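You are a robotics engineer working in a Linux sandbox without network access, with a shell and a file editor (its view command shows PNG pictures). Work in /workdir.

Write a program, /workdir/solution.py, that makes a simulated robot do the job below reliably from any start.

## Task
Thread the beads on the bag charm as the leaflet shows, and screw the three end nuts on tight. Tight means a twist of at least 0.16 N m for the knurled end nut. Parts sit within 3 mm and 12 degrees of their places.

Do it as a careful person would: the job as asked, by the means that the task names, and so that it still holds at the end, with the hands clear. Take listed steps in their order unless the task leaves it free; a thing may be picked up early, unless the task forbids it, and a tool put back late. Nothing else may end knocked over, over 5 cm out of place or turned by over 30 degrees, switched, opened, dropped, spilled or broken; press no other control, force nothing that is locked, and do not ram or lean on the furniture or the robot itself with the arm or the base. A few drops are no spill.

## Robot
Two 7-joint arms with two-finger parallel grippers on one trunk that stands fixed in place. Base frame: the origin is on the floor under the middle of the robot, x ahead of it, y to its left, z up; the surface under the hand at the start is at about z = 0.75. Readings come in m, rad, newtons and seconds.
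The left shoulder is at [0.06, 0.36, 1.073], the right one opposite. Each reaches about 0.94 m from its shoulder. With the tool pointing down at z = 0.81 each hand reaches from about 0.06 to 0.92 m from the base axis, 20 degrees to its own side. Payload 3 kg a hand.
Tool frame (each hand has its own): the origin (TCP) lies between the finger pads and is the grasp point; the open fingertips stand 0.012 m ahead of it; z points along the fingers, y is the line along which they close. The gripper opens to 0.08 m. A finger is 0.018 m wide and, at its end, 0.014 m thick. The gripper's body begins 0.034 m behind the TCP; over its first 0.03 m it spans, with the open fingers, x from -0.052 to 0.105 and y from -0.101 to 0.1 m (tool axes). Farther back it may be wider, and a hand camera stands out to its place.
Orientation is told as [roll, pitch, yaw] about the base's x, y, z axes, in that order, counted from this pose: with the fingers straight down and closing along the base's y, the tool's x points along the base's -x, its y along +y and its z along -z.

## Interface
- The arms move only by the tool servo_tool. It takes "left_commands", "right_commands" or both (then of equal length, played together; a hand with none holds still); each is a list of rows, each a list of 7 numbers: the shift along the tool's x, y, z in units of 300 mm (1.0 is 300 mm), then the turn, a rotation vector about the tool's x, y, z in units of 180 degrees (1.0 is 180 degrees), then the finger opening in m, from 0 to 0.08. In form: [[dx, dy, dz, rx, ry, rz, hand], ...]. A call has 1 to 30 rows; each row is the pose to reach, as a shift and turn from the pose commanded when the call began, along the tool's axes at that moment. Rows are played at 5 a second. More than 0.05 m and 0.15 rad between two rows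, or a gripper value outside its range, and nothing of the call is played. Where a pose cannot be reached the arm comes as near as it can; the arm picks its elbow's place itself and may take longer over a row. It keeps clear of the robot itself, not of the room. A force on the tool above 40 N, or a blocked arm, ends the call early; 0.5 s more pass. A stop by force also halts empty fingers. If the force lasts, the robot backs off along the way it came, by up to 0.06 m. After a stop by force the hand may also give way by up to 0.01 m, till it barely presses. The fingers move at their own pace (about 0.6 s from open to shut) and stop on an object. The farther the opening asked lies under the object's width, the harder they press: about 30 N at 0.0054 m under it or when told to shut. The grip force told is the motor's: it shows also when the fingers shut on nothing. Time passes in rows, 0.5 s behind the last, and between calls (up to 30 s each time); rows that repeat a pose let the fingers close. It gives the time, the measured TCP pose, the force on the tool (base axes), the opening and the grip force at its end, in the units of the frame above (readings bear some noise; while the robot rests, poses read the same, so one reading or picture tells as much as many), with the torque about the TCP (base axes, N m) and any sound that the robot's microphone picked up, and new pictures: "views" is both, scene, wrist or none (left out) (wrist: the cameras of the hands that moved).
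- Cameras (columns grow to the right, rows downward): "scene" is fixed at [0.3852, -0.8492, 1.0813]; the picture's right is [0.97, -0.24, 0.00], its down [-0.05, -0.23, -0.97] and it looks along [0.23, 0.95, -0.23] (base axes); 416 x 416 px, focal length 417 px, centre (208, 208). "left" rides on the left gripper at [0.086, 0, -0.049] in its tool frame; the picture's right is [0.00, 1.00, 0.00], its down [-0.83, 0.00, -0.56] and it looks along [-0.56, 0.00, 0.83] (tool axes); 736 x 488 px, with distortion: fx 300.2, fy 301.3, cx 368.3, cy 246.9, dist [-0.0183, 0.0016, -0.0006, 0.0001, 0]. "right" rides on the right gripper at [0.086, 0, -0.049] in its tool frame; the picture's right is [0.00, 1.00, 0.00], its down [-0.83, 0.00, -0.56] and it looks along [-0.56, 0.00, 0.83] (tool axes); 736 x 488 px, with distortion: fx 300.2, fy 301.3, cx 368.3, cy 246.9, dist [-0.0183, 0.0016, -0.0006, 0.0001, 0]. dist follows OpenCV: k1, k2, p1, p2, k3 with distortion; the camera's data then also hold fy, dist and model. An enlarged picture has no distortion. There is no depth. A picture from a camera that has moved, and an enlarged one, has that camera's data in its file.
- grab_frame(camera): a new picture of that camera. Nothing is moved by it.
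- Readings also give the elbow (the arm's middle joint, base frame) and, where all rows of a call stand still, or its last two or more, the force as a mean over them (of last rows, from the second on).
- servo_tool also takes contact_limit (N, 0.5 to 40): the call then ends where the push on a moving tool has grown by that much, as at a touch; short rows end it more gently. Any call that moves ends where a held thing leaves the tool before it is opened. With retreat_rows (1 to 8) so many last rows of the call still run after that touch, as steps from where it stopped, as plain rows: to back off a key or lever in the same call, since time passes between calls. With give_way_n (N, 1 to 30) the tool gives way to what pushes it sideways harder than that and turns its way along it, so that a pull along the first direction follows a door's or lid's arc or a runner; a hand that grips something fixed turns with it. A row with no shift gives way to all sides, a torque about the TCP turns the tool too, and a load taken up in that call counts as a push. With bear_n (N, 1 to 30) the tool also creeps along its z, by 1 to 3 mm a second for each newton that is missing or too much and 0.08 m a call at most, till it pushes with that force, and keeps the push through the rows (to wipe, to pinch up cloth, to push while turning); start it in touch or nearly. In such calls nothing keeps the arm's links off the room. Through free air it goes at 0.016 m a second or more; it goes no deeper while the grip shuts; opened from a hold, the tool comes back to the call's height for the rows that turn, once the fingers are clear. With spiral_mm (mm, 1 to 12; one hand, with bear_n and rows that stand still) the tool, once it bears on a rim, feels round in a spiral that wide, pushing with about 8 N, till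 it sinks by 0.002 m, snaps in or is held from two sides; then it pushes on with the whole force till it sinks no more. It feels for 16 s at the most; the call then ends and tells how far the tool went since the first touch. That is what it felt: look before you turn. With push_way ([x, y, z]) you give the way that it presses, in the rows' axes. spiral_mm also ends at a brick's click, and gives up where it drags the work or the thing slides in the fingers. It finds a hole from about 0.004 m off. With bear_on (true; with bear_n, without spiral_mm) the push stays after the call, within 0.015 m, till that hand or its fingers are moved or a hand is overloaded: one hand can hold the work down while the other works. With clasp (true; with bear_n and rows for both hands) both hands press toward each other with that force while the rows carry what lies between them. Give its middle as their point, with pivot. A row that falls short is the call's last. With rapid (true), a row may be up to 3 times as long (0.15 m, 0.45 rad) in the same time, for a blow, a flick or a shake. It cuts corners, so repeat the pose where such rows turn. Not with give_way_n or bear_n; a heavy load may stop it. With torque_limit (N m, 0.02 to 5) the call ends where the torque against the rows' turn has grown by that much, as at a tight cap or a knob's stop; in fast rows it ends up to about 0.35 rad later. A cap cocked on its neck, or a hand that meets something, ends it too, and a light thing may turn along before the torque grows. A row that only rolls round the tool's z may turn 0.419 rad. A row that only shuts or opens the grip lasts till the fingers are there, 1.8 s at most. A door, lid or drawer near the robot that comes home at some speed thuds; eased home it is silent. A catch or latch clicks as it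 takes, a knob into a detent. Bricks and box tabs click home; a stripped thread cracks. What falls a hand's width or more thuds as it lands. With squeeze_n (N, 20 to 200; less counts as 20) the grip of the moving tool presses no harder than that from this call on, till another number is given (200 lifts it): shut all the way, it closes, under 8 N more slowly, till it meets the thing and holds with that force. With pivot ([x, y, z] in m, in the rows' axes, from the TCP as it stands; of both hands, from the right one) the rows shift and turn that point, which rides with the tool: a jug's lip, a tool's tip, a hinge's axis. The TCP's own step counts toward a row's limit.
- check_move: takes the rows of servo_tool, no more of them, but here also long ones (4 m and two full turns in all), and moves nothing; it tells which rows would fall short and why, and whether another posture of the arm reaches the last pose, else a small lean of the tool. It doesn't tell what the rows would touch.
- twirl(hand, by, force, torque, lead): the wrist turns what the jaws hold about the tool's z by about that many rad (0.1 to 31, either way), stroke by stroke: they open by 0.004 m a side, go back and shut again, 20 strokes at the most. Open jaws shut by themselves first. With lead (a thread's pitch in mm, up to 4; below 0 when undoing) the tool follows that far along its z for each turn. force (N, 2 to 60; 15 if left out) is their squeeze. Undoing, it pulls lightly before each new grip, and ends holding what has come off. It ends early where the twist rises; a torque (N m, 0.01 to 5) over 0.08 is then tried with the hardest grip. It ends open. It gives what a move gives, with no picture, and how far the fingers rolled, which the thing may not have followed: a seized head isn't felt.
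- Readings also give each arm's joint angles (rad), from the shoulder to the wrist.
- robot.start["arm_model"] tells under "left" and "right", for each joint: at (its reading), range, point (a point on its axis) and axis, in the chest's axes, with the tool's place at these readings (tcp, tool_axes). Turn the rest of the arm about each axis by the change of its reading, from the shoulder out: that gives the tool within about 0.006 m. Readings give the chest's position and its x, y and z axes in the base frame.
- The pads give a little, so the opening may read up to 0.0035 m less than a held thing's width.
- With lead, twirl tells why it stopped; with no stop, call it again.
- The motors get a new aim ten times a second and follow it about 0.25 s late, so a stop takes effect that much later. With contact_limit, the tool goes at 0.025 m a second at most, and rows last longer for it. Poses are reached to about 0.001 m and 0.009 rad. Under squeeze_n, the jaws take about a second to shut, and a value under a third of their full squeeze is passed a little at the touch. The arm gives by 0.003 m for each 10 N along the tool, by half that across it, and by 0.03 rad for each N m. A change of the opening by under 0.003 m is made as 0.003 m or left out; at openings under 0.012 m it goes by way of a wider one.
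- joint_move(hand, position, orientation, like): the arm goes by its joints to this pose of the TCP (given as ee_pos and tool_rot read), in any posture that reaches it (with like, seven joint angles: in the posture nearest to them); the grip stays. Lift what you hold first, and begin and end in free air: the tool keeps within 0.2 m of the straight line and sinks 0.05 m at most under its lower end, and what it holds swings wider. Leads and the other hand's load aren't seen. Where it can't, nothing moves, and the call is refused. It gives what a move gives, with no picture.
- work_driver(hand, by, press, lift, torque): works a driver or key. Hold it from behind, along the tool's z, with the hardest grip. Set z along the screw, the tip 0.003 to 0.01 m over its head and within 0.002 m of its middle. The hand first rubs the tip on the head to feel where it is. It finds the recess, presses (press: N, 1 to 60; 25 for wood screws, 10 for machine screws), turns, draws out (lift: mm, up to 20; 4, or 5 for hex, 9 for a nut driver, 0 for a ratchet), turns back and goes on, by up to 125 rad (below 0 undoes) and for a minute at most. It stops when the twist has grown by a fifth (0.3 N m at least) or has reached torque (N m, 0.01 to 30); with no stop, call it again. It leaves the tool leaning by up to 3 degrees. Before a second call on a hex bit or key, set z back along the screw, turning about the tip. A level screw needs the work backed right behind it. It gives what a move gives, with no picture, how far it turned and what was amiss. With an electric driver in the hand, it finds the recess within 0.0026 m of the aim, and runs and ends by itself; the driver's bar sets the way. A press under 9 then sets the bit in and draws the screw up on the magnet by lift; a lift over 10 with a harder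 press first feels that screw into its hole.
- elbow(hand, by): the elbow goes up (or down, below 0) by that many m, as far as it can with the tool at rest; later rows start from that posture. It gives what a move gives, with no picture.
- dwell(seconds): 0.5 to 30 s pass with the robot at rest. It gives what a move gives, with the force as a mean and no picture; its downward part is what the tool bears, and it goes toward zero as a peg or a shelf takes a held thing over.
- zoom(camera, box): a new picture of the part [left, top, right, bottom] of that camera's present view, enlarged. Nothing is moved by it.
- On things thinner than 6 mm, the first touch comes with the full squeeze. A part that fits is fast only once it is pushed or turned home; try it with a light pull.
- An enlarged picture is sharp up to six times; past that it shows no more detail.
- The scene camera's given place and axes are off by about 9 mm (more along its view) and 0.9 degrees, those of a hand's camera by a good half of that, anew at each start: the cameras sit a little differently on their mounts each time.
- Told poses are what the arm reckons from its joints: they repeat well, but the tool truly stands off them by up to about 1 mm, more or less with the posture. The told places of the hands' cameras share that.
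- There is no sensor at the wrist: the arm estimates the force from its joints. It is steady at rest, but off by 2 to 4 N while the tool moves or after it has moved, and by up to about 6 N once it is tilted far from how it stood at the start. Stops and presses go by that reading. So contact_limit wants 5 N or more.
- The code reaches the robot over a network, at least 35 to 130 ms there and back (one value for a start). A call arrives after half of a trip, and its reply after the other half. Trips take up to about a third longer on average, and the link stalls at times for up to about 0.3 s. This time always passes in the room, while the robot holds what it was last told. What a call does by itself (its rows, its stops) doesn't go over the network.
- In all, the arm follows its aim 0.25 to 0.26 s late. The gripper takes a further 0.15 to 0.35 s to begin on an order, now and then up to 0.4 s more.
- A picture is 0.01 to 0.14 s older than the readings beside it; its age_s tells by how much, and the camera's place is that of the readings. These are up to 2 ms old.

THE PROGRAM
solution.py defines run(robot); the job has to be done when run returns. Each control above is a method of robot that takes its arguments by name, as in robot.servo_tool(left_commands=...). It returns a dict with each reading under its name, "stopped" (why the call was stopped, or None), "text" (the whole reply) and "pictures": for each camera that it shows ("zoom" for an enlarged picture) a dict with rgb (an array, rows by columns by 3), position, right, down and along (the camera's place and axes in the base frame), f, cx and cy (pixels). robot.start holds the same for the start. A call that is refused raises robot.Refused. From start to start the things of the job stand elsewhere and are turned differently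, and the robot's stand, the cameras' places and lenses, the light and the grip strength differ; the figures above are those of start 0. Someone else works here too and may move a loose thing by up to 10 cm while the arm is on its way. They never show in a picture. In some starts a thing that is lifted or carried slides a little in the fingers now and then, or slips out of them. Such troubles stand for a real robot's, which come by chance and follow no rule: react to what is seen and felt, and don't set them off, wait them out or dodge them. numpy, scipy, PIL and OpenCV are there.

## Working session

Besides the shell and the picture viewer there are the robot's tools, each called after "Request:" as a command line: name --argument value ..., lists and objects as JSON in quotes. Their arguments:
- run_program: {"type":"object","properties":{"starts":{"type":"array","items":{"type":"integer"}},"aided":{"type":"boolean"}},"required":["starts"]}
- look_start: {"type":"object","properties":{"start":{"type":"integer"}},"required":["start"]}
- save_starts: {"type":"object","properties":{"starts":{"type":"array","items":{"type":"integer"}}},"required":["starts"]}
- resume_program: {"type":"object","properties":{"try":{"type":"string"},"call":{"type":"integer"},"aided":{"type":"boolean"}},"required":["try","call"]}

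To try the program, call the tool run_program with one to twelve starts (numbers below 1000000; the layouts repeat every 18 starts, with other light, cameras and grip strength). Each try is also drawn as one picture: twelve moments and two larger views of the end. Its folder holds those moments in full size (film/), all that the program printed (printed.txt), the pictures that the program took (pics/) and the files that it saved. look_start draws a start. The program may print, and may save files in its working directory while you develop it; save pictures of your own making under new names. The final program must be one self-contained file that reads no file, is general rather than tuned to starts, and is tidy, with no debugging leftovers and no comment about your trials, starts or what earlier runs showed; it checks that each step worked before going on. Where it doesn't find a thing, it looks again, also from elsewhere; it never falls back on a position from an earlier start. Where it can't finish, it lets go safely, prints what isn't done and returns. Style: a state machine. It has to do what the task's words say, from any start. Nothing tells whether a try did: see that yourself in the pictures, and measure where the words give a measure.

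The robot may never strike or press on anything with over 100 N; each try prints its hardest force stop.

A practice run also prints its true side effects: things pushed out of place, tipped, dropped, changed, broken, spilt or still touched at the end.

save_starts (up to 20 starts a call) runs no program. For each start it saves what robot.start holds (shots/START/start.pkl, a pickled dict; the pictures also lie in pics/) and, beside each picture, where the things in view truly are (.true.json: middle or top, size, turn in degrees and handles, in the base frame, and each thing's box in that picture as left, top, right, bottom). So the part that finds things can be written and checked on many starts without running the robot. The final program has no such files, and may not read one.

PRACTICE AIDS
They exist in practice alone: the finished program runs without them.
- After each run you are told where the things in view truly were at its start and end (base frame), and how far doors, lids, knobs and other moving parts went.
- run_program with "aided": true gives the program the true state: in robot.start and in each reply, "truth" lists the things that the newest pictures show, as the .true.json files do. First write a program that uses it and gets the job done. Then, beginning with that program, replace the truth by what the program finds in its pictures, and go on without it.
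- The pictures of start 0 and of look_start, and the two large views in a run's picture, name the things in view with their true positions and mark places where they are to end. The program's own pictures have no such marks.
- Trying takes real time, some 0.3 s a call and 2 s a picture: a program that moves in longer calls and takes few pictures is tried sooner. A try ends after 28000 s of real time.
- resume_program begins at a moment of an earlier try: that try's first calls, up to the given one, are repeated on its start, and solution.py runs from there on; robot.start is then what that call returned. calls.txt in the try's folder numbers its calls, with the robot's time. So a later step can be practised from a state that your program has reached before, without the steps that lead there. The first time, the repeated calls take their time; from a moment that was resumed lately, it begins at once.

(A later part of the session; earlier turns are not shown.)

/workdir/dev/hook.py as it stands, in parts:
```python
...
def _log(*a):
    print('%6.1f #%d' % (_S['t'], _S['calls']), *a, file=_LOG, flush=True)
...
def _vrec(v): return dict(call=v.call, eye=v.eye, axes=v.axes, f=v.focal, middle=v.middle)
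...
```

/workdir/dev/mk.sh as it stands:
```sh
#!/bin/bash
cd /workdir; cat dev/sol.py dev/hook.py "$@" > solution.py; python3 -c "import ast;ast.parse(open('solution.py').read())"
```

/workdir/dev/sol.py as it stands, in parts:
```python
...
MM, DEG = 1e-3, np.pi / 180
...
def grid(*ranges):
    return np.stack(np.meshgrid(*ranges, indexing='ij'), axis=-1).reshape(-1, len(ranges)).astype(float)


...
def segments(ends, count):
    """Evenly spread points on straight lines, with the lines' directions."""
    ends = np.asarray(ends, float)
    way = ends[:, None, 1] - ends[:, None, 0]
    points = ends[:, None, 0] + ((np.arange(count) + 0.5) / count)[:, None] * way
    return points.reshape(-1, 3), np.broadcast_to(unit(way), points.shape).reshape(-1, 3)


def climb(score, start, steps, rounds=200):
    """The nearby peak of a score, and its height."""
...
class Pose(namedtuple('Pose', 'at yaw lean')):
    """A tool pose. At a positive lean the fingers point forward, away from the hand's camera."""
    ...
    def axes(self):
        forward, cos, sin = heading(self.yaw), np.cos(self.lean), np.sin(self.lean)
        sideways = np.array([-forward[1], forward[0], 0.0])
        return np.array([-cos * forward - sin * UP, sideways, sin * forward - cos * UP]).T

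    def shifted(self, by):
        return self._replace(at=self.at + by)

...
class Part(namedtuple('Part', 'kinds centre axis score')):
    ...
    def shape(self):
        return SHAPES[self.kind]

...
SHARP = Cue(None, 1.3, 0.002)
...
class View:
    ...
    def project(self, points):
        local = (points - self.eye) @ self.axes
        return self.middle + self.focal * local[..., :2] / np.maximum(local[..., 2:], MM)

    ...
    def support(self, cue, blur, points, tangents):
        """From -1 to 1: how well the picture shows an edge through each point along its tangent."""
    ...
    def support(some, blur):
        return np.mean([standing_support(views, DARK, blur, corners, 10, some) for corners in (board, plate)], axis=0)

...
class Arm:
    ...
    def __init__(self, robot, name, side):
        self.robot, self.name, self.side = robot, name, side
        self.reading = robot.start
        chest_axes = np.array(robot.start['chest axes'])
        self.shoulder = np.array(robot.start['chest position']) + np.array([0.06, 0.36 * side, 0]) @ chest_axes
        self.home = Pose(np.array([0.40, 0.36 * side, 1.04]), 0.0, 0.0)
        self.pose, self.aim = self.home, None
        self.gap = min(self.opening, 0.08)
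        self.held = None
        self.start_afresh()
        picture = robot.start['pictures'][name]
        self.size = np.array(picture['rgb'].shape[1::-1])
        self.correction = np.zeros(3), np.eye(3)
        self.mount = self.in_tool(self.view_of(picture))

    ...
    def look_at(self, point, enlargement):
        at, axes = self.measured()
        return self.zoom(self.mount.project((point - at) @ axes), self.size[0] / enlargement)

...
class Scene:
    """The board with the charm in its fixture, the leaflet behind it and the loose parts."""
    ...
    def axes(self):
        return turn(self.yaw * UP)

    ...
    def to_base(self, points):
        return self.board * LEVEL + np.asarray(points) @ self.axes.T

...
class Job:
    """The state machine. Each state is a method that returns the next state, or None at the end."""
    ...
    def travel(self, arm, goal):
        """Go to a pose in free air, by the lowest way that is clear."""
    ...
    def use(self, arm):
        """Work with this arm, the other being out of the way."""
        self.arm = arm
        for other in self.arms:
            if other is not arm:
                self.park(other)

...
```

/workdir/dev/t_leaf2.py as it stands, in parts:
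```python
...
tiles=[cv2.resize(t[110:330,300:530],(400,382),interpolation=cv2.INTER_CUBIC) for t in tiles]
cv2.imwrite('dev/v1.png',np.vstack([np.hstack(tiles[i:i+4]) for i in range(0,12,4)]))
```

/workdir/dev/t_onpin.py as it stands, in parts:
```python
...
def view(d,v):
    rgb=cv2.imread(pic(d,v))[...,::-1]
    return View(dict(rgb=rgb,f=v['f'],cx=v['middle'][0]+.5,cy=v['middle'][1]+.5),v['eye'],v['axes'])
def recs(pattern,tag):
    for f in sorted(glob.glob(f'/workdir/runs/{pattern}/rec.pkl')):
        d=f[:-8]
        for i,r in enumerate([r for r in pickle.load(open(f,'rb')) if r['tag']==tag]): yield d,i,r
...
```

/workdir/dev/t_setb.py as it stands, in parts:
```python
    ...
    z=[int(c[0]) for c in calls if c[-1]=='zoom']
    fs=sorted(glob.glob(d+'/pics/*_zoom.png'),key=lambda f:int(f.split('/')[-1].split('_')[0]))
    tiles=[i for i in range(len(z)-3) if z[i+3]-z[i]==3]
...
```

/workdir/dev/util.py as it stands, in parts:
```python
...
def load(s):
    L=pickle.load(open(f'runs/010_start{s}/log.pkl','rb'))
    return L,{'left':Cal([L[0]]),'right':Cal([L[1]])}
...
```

```bash
cd /workdir && cat runs/026_start113/printed.txt; wc -l runs/026_start113/calls.txt; awk '{printf "%s:%s ", $1, substr($4,1,1)}' runs/026_start113/calls.txt | cut -c1-1700; echo; ls runs/026_start113/film; cat dev/x_drop.py
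```

```text
Setback: the right arm was stopped: stopped in row 13 (right hand): the held thing left the tool; the commanded pose is now the measured one
No gold part that can be taken was found.
Not done: gold on the middle pin, white on the right pin, white on the left pin, red on the middle pin, white on the middle pin, nut on the right pin, nut on the left pin, nut on the middle pin
350 runs/026_start113/calls.txt
1:s 2:s 3:z 4:s 5:z 6:s 7:s 8:z 9:s 10:z 11:s 12:s 13:z 14:s 15:s 16:z 17:s 18:s 19:z 20:s 21:z 22:s 23:z 24:z 25:z 26:z 27:s 28:s 29:z 30:z 31:z 32:z 33:s 34:z 35:s 36:z 37:s 38:s 39:s 40:s 41:s 42:s 43:s 44:e 45:s 46:z 47:z 48:z 49:z 50:s 51:s 52:s 53:z 54:z 55:z 56:z 57:s 58:s 59:z 60:s 61:z 62:e 63:s 64:s 65:z 66:s 67:z 68:s 69:s 70:s 71:s 72:s 73:s 74:z 75:s 76:z 77:z 78:s 79:s 80:s 81:s 82:z 83:e 84:s 85:z 86:s 87:z 88:s 89:s 90:s 91:s 92:s 93:s 94:z 95:s 96:z 97:z 98:s 99:s 100:s 101:s 102:z 103:e 104:s 105:s 106:s 107:z 108:s 109:z 110:s 111:s 112:s 113:s 114:s 115:s 116:s 117:s 118:s 119:s 120:s 121:s 122:s 123:z 124:s 125:z 126:s 127:s 128:s 129:s 130:s 131:e 132:s 133:z 134:s 135:z 136:z 137:s 138:s 139:s 140:s 141:z 142:s 143:s 144:s 145:z 146:s 147:z 148:s 149:s 150:s 151:s 152:s 153:s 154:z 155:s 156:z 157:z 158:s 159:s 160:s 161:s 162:z 163:s 164:s 165:s 166:s 167:z 168:s 169:z 170:s 171:s 172:s 173:s 174:s 175:s 176:s 177:s 178:s 179:s 180:s 181:z 182:s 183:z 184:s 185:s 186:s 187:s 188:s 189:s 190:s 191:z 192:s 193:z 194:z 195:s 196:s 197:s 198:s 199:z 200:s 201:z 202:z 203:z 204:z 205:s 206:s 207:z 208:z 209:z 210:z 211:s 212:e 213:s 214:s 215:z 216:s 217:z 218:s 219:s 220:z 221:z 222:z 223:z 224:s 225:s 226:z 227:z 228:z 229:z 230:s 231:s 232:s 233:z 234:s 235:z 236:s 237:s 238:z 239:z 240:z 241:z 242:s 243:s 244:z 245:z 246:z 247:z 248:s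 249:e 250:s 251:s 252:z 253:s 254:z 255:s 256:s 257:z 258:z 259:z 260:z 261:s 262:s 263:z 264:z 265:z 266:z 267:s 268:s 269:s 270:z 271:s 272:z 273:s 274:s 275:z 276:z 277:z 278:z 279:s 280:s 281:z 282:z 283:z 284:z 285:s 286:s 287:s 288:z 289:s 290:z 291:s 292:s 293:z 294:z 295:z 296:z 297:s 298:s 299:z 300:z 301:z 30

00_0s.png
01_26s.png
02_52s.png
03_82s.png
04_109s.png
05_136s.png
06_180s.png
07_226s.png
08_284s.png
09_363s.png
10_455s.png
11_567s.png

# practice only: the program itself opens the fingers now and then, to exercise the recovery
def _prepare(job):
    rng = np.random.default_rng(int(abs(job.arms[0].mount.eye[0]) * 1e7 + job.arms[0].mount.focal * 1000))
    follow = Arm.follow
    def f(s, poses, **kw):
        if s.held is not None and _S.get('state') == 'align' and not kw and rng.random() < (0.3 if s.held.kind == 'nut' else 0.12):
            k = int(rng.integers(2, len(poses) + 1))
            follow(s, poses[:k]); _log('   DROP', s.held.kind, 'at', _mm(job.scene.to_board(s.measured()[0])))
            s.set_fingers(s.opening + 4 * MM); s.set_fingers(0.0)
            raise Setback('practice drop')
        return follow(s, poses, **kw)
    Arm.follow = f
```

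View /workdir/runs/026_start113/film.png

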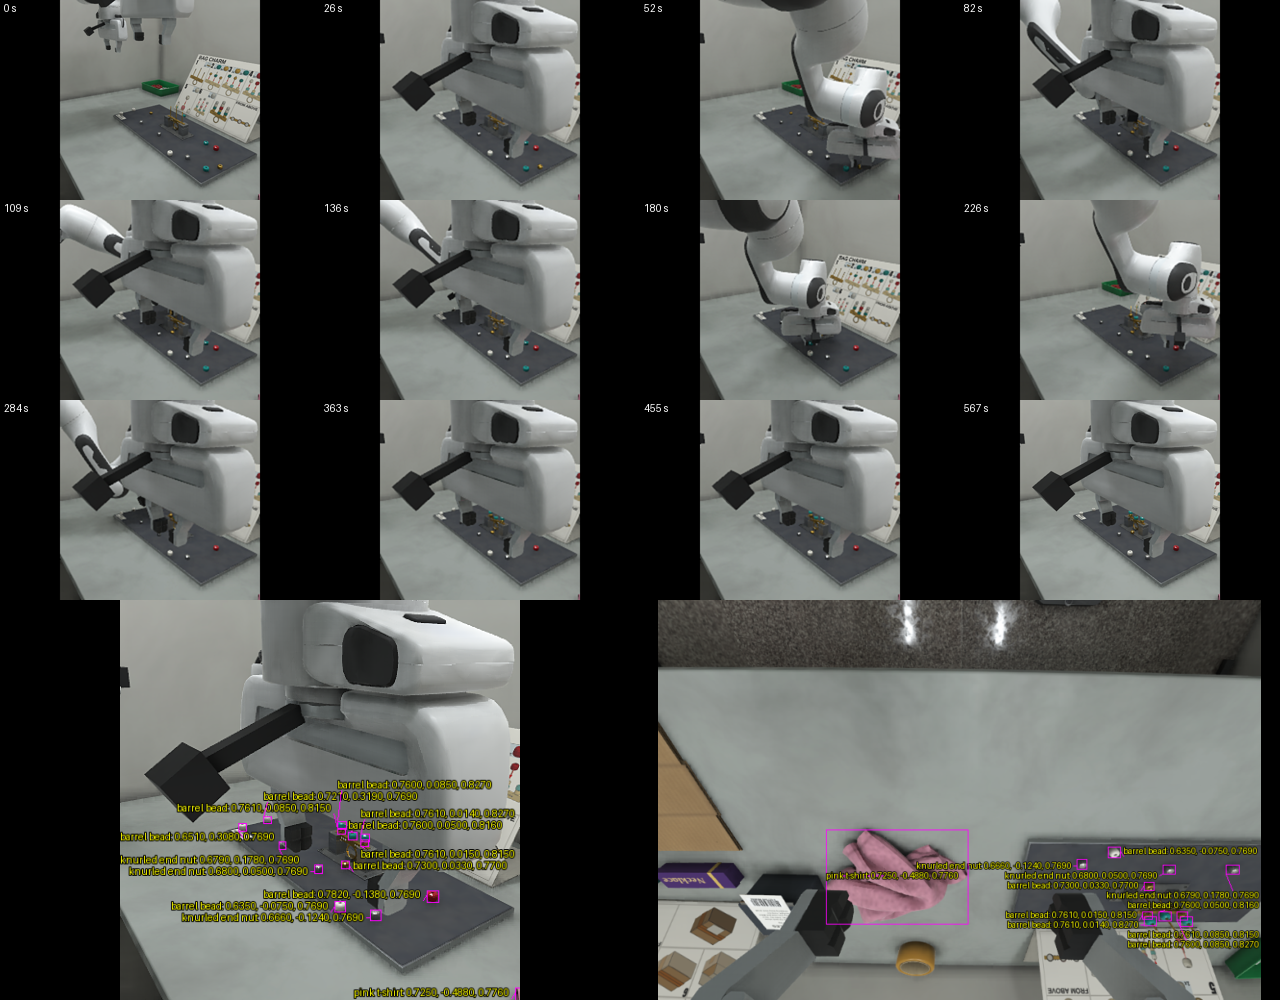

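```bash
cd /workdir && python3 - <<'EOF'
import glob,cv2,numpy as np,json
d='runs/026_start113'
calls=[int(l.split()[0]) for l in open(d+'/calls.txt') if l.split()[-1]=='zoom']
fs=sorted(glob.glob(d+'/pics/*_zoom.png'),key=lambda f:int(f.split('/')[-1].split('_')[0]))
print(len(calls),len(fs))
P=np.array([0.730,0.033,0.770]); ims=[]
for c,f in zip(calls,fs[-len(calls):]):
    if c<199: continue
    j=json.load(open(f[:-4]+'.json'))
    if not ims and c==199: print(j)
    A=np.array([j['right'],j['down'],j['along']]); q=A@(P-j['position']); u=j['cx']+j['f']*q[0]/q[2]; v=j['cy']+j['f']*q[1]/q[2]
    im=cv2.imread(f)
    if not(0<u<im.shape[1] and 0<v<im.shape[0]): continue
    h=int(j['f']*0.04/q[2]); im=cv2.copyMakeBorder(im,2*h,2*h,2*h,2*h,0)[int(v)+h:int(v)+3*h,int(u)+h:int(u)+3*h]
    im=cv2.resize(im,(250,250),interpolation=cv2.INTER_CUBIC); cv2.putText(im,'%d d=%.2f'%(c,q[2]),(3,15),0,0.5,(0,255,255),1); ims.append(im)
ims=ims[:20]
while len(ims)%5: ims.append(ims[0]*0)
cv2.imwrite('dev/v1.png',np.vstack([np.hstack(ims[i:i+5]) for i in range(0,len(ims),5)]))
EOF
```

```text
142 142
{'position': [0.7041, 0.1488, 0.9425], 'right': [0.7661, 0.6427, -0.0006], 'down': [0.5317, -0.6334, 0.5623], 'along': [0.361, -0.431, -0.827], 'f': 1343.5, 'cx': 382.8, 'cy': 153.0, 'age_s': 0.051}
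```

View /workdir/dev/v1.png

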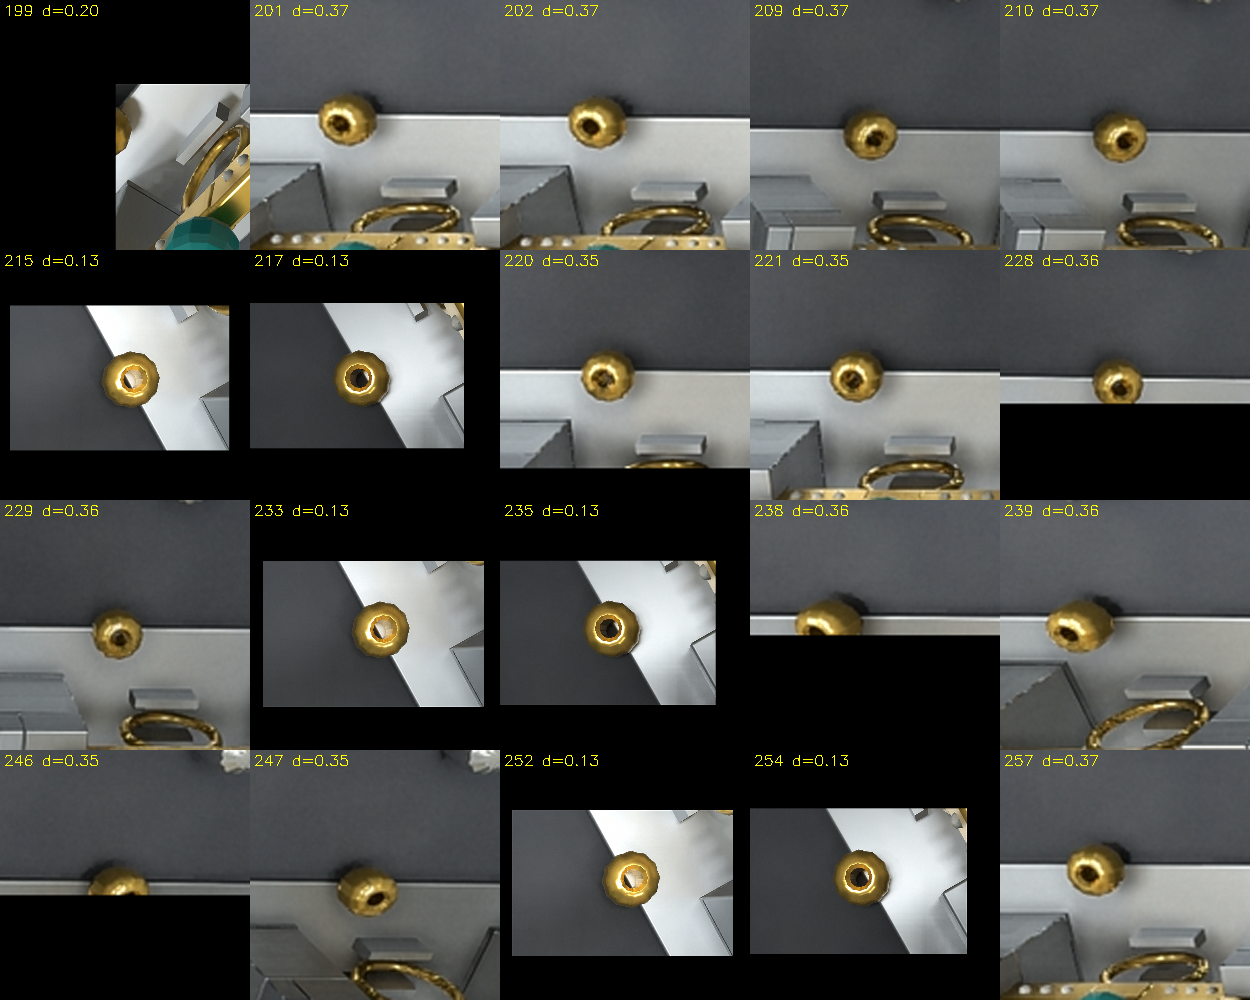

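```bash
cd /workdir && grep -h "   part " runs/0{20,21,22,23,24}_start*/log.txt | grep -o "TRUE [a-z]* tilt [0-9]*" | sort | uniq -c | sort -k3,3 -k5n | awk '{printf "%s:%s(%s) ", $3,$5,$1}'; echo; grep -l "left the tool" runs/*/printed.txt; grep -c "slid in" runs/*/printed.txt | grep -v ":0"; cat > dev/x_fix.py <<'EOF'

def _prepare(job):
    def search(s):
        arm = s.arms[0]; s.use(arm); arm.gap = 0.08; sc = s.scene; out = []
        for yaw, lean, d in ((0, 0, 0.13), (0, 35, 0.13), (-90, -20, 0.13), (-90, 25, 0.13), (-180, -30, 0.13), (-45, 20, 0.13)):
            p = Pose(sc.to_base([0.01, 0, 0.79]), sc.yaw + yaw * DEG, lean * DEG); p = p.shifted(-p.axes @ np.array([0.04, 0, d]))
            try: s.travel(arm, p)
            except Setback as e: _log(e); continue
            v = arm.look_at(sc.to_base([0.01, 0, 0.79]), 2.5); out.append(_vrec(v))
        _REC.append(dict(tag='fix', views=out, board=sc.board))
        return s.finish
    Job.search = search
EOF
dev/mk.sh dev/x_fix.py
```

```text
gold:0(127) gold:90(12) gold:180(12) nut:0(163) nut:89(8) nut:180(13) red:0(24) teal:0(95) teal:90(12) teal:160(1) teal:180(5) white:0(66) white:90(10) white:180(9) 
runs/016_start10/printed.txt
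runs/016_start14/printed.txt
runs/016_start4/printed.txt
runs/016_start9/printed.txt
runs/020_start24/printed.txt
runs/020_start30/printed.txt
runs/026_start113/printed.txt
runs/022_start53/printed.txt:1
runs/026_start10807/printed.txt:6
runs/026_start9006/printed.txt:1
runs/033_start10807/printed.txt:7
```

Request:
run_program --starts '[12]' --aided true

```text
start 12: the program ran to its end; ended at 57 s after 36 calls; force stops 0; side effects: none; picture: runs/034_start12/film.png
truly, at the start (base frame, m): barrel bead middle [0.686, 0.104, 0.767], turned -47.0 degrees; barrel bead middle [0.654, -0.205, 0.768], turned 29.0 degrees; barrel bead middle [0.541, 0.086, 0.769], turned -98.0 degrees; barrel bead middle [0.608, -0.221, 0.768], turned 18.0 degrees; barrel bead middle [0.676, 0.151, 0.767], turned 66.0 degrees; barrel bead middle [0.757, -0.134, 0.769], turned 151.0 degrees; barrel bead middle [0.739, 0.264, 0.769], turned -27.0 degrees; barrel bead middle [0.733, -0.246, 0.767], turned 88.0 degrees; barrel bead middle [0.773, 0.216, 0.768], turned -36.0 degrees; barrel bead middle [0.537, -0.062, 0.769], turned -93.0 degrees; knurled end nut middle [0.583, 0.047, 0.769], turned 77.0 degrees; knurled end nut middle [0.58, 0.0, 0.769], turned -90.0 degrees; knurled end nut middle [0.579, -0.083, 0.769], turned 26.0 degrees; charm bar middle [0.66, 0.0, 0.817], turned -90.0 degrees; charm work board middle [0.65, 0.0, 0.779], turned -90.0 degrees; pink t-shirt middle [0.625, -0.538, 0.776], its own corners (two of the hem, then the upper outer ends) [[0.57, -0.561, 0.756], [0.596, -0.514, 0.752], [0.634, -0.571, 0.751], [0.624, -0.392, 0.757]], the middle of its top edge [0.665, -0.5, 0.752], 20% lying open
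truly, at the end (base frame, m): barrel bead middle [0.686, 0.104, 0.767], turned -47.0 degrees; barrel bead middle [0.654, -0.205, 0.768], turned 29.0 degrees; barrel bead middle [0.541, 0.086, 0.769], turned -98.0 degrees; barrel bead middle [0.608, -0.221, 0.768], turned 18.0 degrees; barrel bead middle [0.676, 0.151, 0.767], turned 66.0 degrees; barrel bead middle [0.757, -0.134, 0.769], turned 151.0 degrees; barrel bead middle [0.739, 0.264, 0.769], turned -27.0 degrees; barrel bead middle [0.733, -0.246, 0.767], turned 88.0 degrees; barrel bead middle [0.773, 0.216, 0.768], turned -36.0 degrees; barrel bead middle [0.537, -0.062, 0.769], turned -93.0 degrees; knurled end nut middle [0.583, 0.047, 0.769], turned 77.0 degrees; knurled end nut middle [0.58, 0.0, 0.769], turned -90.0 degrees; knurled end nut middle [0.579, -0.083, 0.769], turned 26.0 degrees; pink t-shirt middle [0.625, -0.538, 0.776], its own corners (two of the hem, then the upper outer ends) [[0.57, -0.561, 0.756], [0.596, -0.514, 0.752], [0.634, -0.571, 0.751], [0.624, -0.392, 0.757]], the middle of its top edge [0.665, -0.5, 0.752], 20% lying open
Not done: gold on the right pin, gold on the left pin, teal on the middle pin, teal on the right pin, teal on the left pin, gold on the middle pin, white on the right pin, white on the left pin, red on the middle pin, white on the middle pin, nut on the right pin, nut on the left pin, nut on the middle pin
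```

```bash
cd /workdir/dev && cat > t_fix.py <<'EOF'
from t_onpin import *
d,i,r=next(recs('034_*','fix')); sc=Scene(r['board'],np.zeros(4)); ims=[]
def box(x0,x1,y0,y1,z0,z1):
    c=grid((x0,x1),(y0,y1),(z0,z1))*MM
    return [(a,b) for a in c for b in c if np.sum(a!=b)==1 and tuple(a)<tuple(b)]
B=eval(sys.argv[1]) if len(sys.argv)>1 else []
for vr in r['views']:
    v=view(d,vr); im=np.ascontiguousarray((np.clip(v.rgb,0,1)**1.5*255).astype(np.uint8)[...,::-1])
    for bx in B:
        for a,b in box(*bx):
            p,q=v.project(sc.to_base(np.array([a,b]))); cv2.line(im,tuple(int(x) for x in p),tuple(int(x) for x in q),(0,0,255),1)
    ims.append(im)
while len(ims)%2: ims.append(ims[0]*0)
cv2.imwrite('v1.png',np.vstack([np.hstack(ims[i:i+2]) for i in range(0,len(ims),2)]))
EOF
python3 t_fix.py "[(-20,40,-75,75,766,766)]"; grep -h "left the tool" ../runs/0{16,20}_start*/log.txt | cut -c1-150
```

```text
 138.4 #88    reply servo_tool [0.7439, 0.2067, 0.8672] [-1.2, 0.2, 2.1] gap 0.0 stopped in row 8 (left hand): the held thing left the tool; the comma
 138.4 #88    SETBACK the left arm was stopped: stopped in row 8 (left hand): the held thing left the tool; the commanded pose is now the measured one
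 950.0 #501    reply servo_tool [0.6724, 0.0017, 0.7972] [-2.1, 0.2, 1.4] gap 0.0083 stopped in row 5 (left hand): the held thing left the tool; the c
 950.0 #501    SETBACK the left arm was stopped: stopped in row 5 (left hand): the held thing left the tool; the commanded pose is now the measured on
1057.5 #562    reply servo_tool [0.6437, -0.0625, 0.7974] [-1.2, 0.9, 0.2] gap 0.0018 stopped in row 13 (left hand): the held thing left the tool; the
1057.5 #562    SETBACK the left arm was stopped: stopped in row 13 (left hand): the held thing left the tool; the commanded pose is now the measured o
1185.3 #641    reply servo_tool [0.6028, -0.0379, 0.7804] [-1.6, 0.2, 3.8] gap 0.0 stopped in row 1 (right hand): the held thing left the tool; the co
 539.0 #354    reply servo_tool [0.6603, -0.1468, 0.7988] [0.1, -0.7, -0.4] gap 0.0 stopped in row 9 (right hand): the held thing left the tool; the c
 539.0 #354    SETBACK the right arm was stopped: stopped in row 9 (right hand): the held thing left the tool; the commanded pose is now the measured 
 727.7 #460    reply servo_tool [0.6232, 0.1762, 0.884] [-0.3, 1.4, -0.6] gap 0.0008 heard: thud / stopped in row 11 (right hand): the held thing left
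 727.7 #460    SETBACK the right arm was stopped: stopped in row 11 (right hand): the held thing left the tool; the commanded pose is now the measured
 859.5 #435    reply servo_tool [0.6719, 0.0249, 0.798] [-0.1, 0.1, 0.0] gap 0.0 stopped in row 10 (left hand): the held thing left the tool; the comm
 859.5 #435    SETBACK the left arm was stopped: stopped in row 10 (left hand): the held thing left the tool; the commanded pose is now the measured o
 194.7 #137    reply servo_tool [0.7354, 0.1816, 0.8628] [0.7, -0.6, 1.6] gap 0.0 stopped in row 5 (left hand): the held thing left the tool; the comm
 194.7 #137    SETBACK the left arm was stopped: stopped in row 5 (left hand): the held thing left the tool; the commanded pose is now the measured on
 529.5 #304    reply servo_tool [0.5881, 0.0444, 0.8641] [-2.6, 1.1, -0.5] gap 0.0 stopped in row 6 (left hand): the held thing left the tool; the com
 529.5 #304    SETBACK the left arm was stopped: stopped in row 6 (left hand): the held thing left the tool; the commanded pose is now the measured on
```

View /workdir/dev/v1.png

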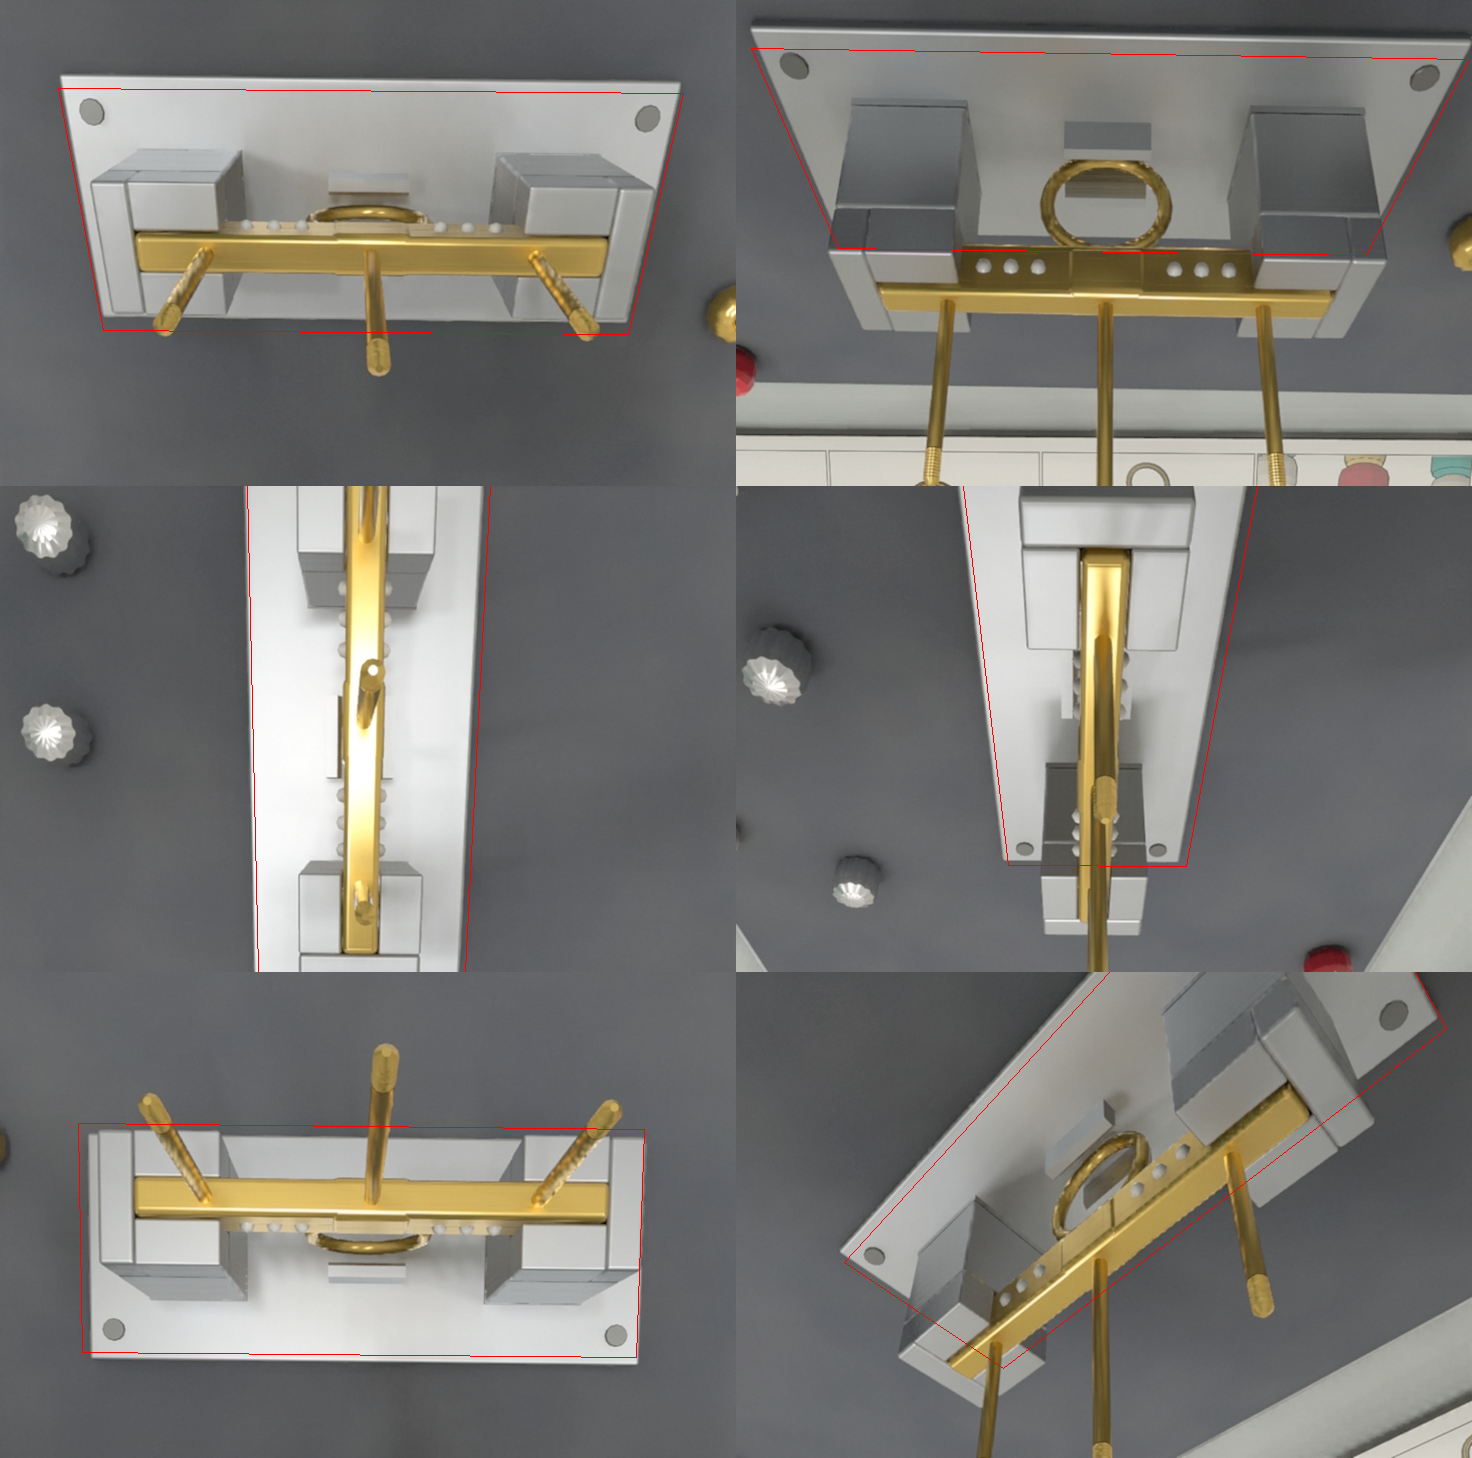

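```bash
cd /workdir/dev && cat > t_fix2.py <<'EOF'
from t_onpin import *
d,i,r=next(recs('034_*','fix')); sc=Scene(r['board'],np.zeros(4)); ims=[]
def box(x0,x1,y0,y1,z0,z1):
    c=grid((x0,x1),(y0,y1),(z0,z1))*MM
    return [(a,b) for a in c for b in c if np.sum(a!=b)==1 and tuple(a)<tuple(b)]
B=eval(sys.argv[1])
for k in (1,2,4,5):
    v=view(d,r['views'][k])
    pts,tan=segments(box(-20,40,-75,75,765.9,766),20)
    best,_=climb(lambda x:v.support(SHARP,4,sc.to_base(pts+[x[0],x[1],0]),tan@sc.axes.T).mean(),[-0.0015,0],[MM,MM]); best,_=climb(lambda x:v.support(SHARP,1,sc.to_base(pts+[x[0],x[1],0]),tan@sc.axes.T).mean(),best,[MM,MM]); print(best/MM)
    im=np.ascontiguousarray((np.clip(v.rgb,0,1)**1.5*255).astype(np.uint8)[...,::-1])
    for bx in B:
        for a,b in box(*bx):
            p,q=v.project(sc.to_base(np.array([a,b])+[*best,0])); cv2.line(im,tuple(int(x) for x in p),tuple(int(x) for x in q),(0,0,255),1)
    ims.append(im)
cv2.imwrite('v1.png',np.vstack([np.hstack(ims[i:i+2]) for i in range(0,len(ims),2)]))
EOF
python3 t_fix2.py "[(-20,40,-75,75,766,766),(-3,23,29,54,766,810),(-3,23,-54,-29,766,810),(4,16,-9,9,766,773),(6,14,-29,29,798,810)]"
```

```text
[-3.33459488 -1.80567034]
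[-1.52303633  2.03252582]
[-1.90185356 -0.98730755]
[-4.25012302 -0.47346115]
```

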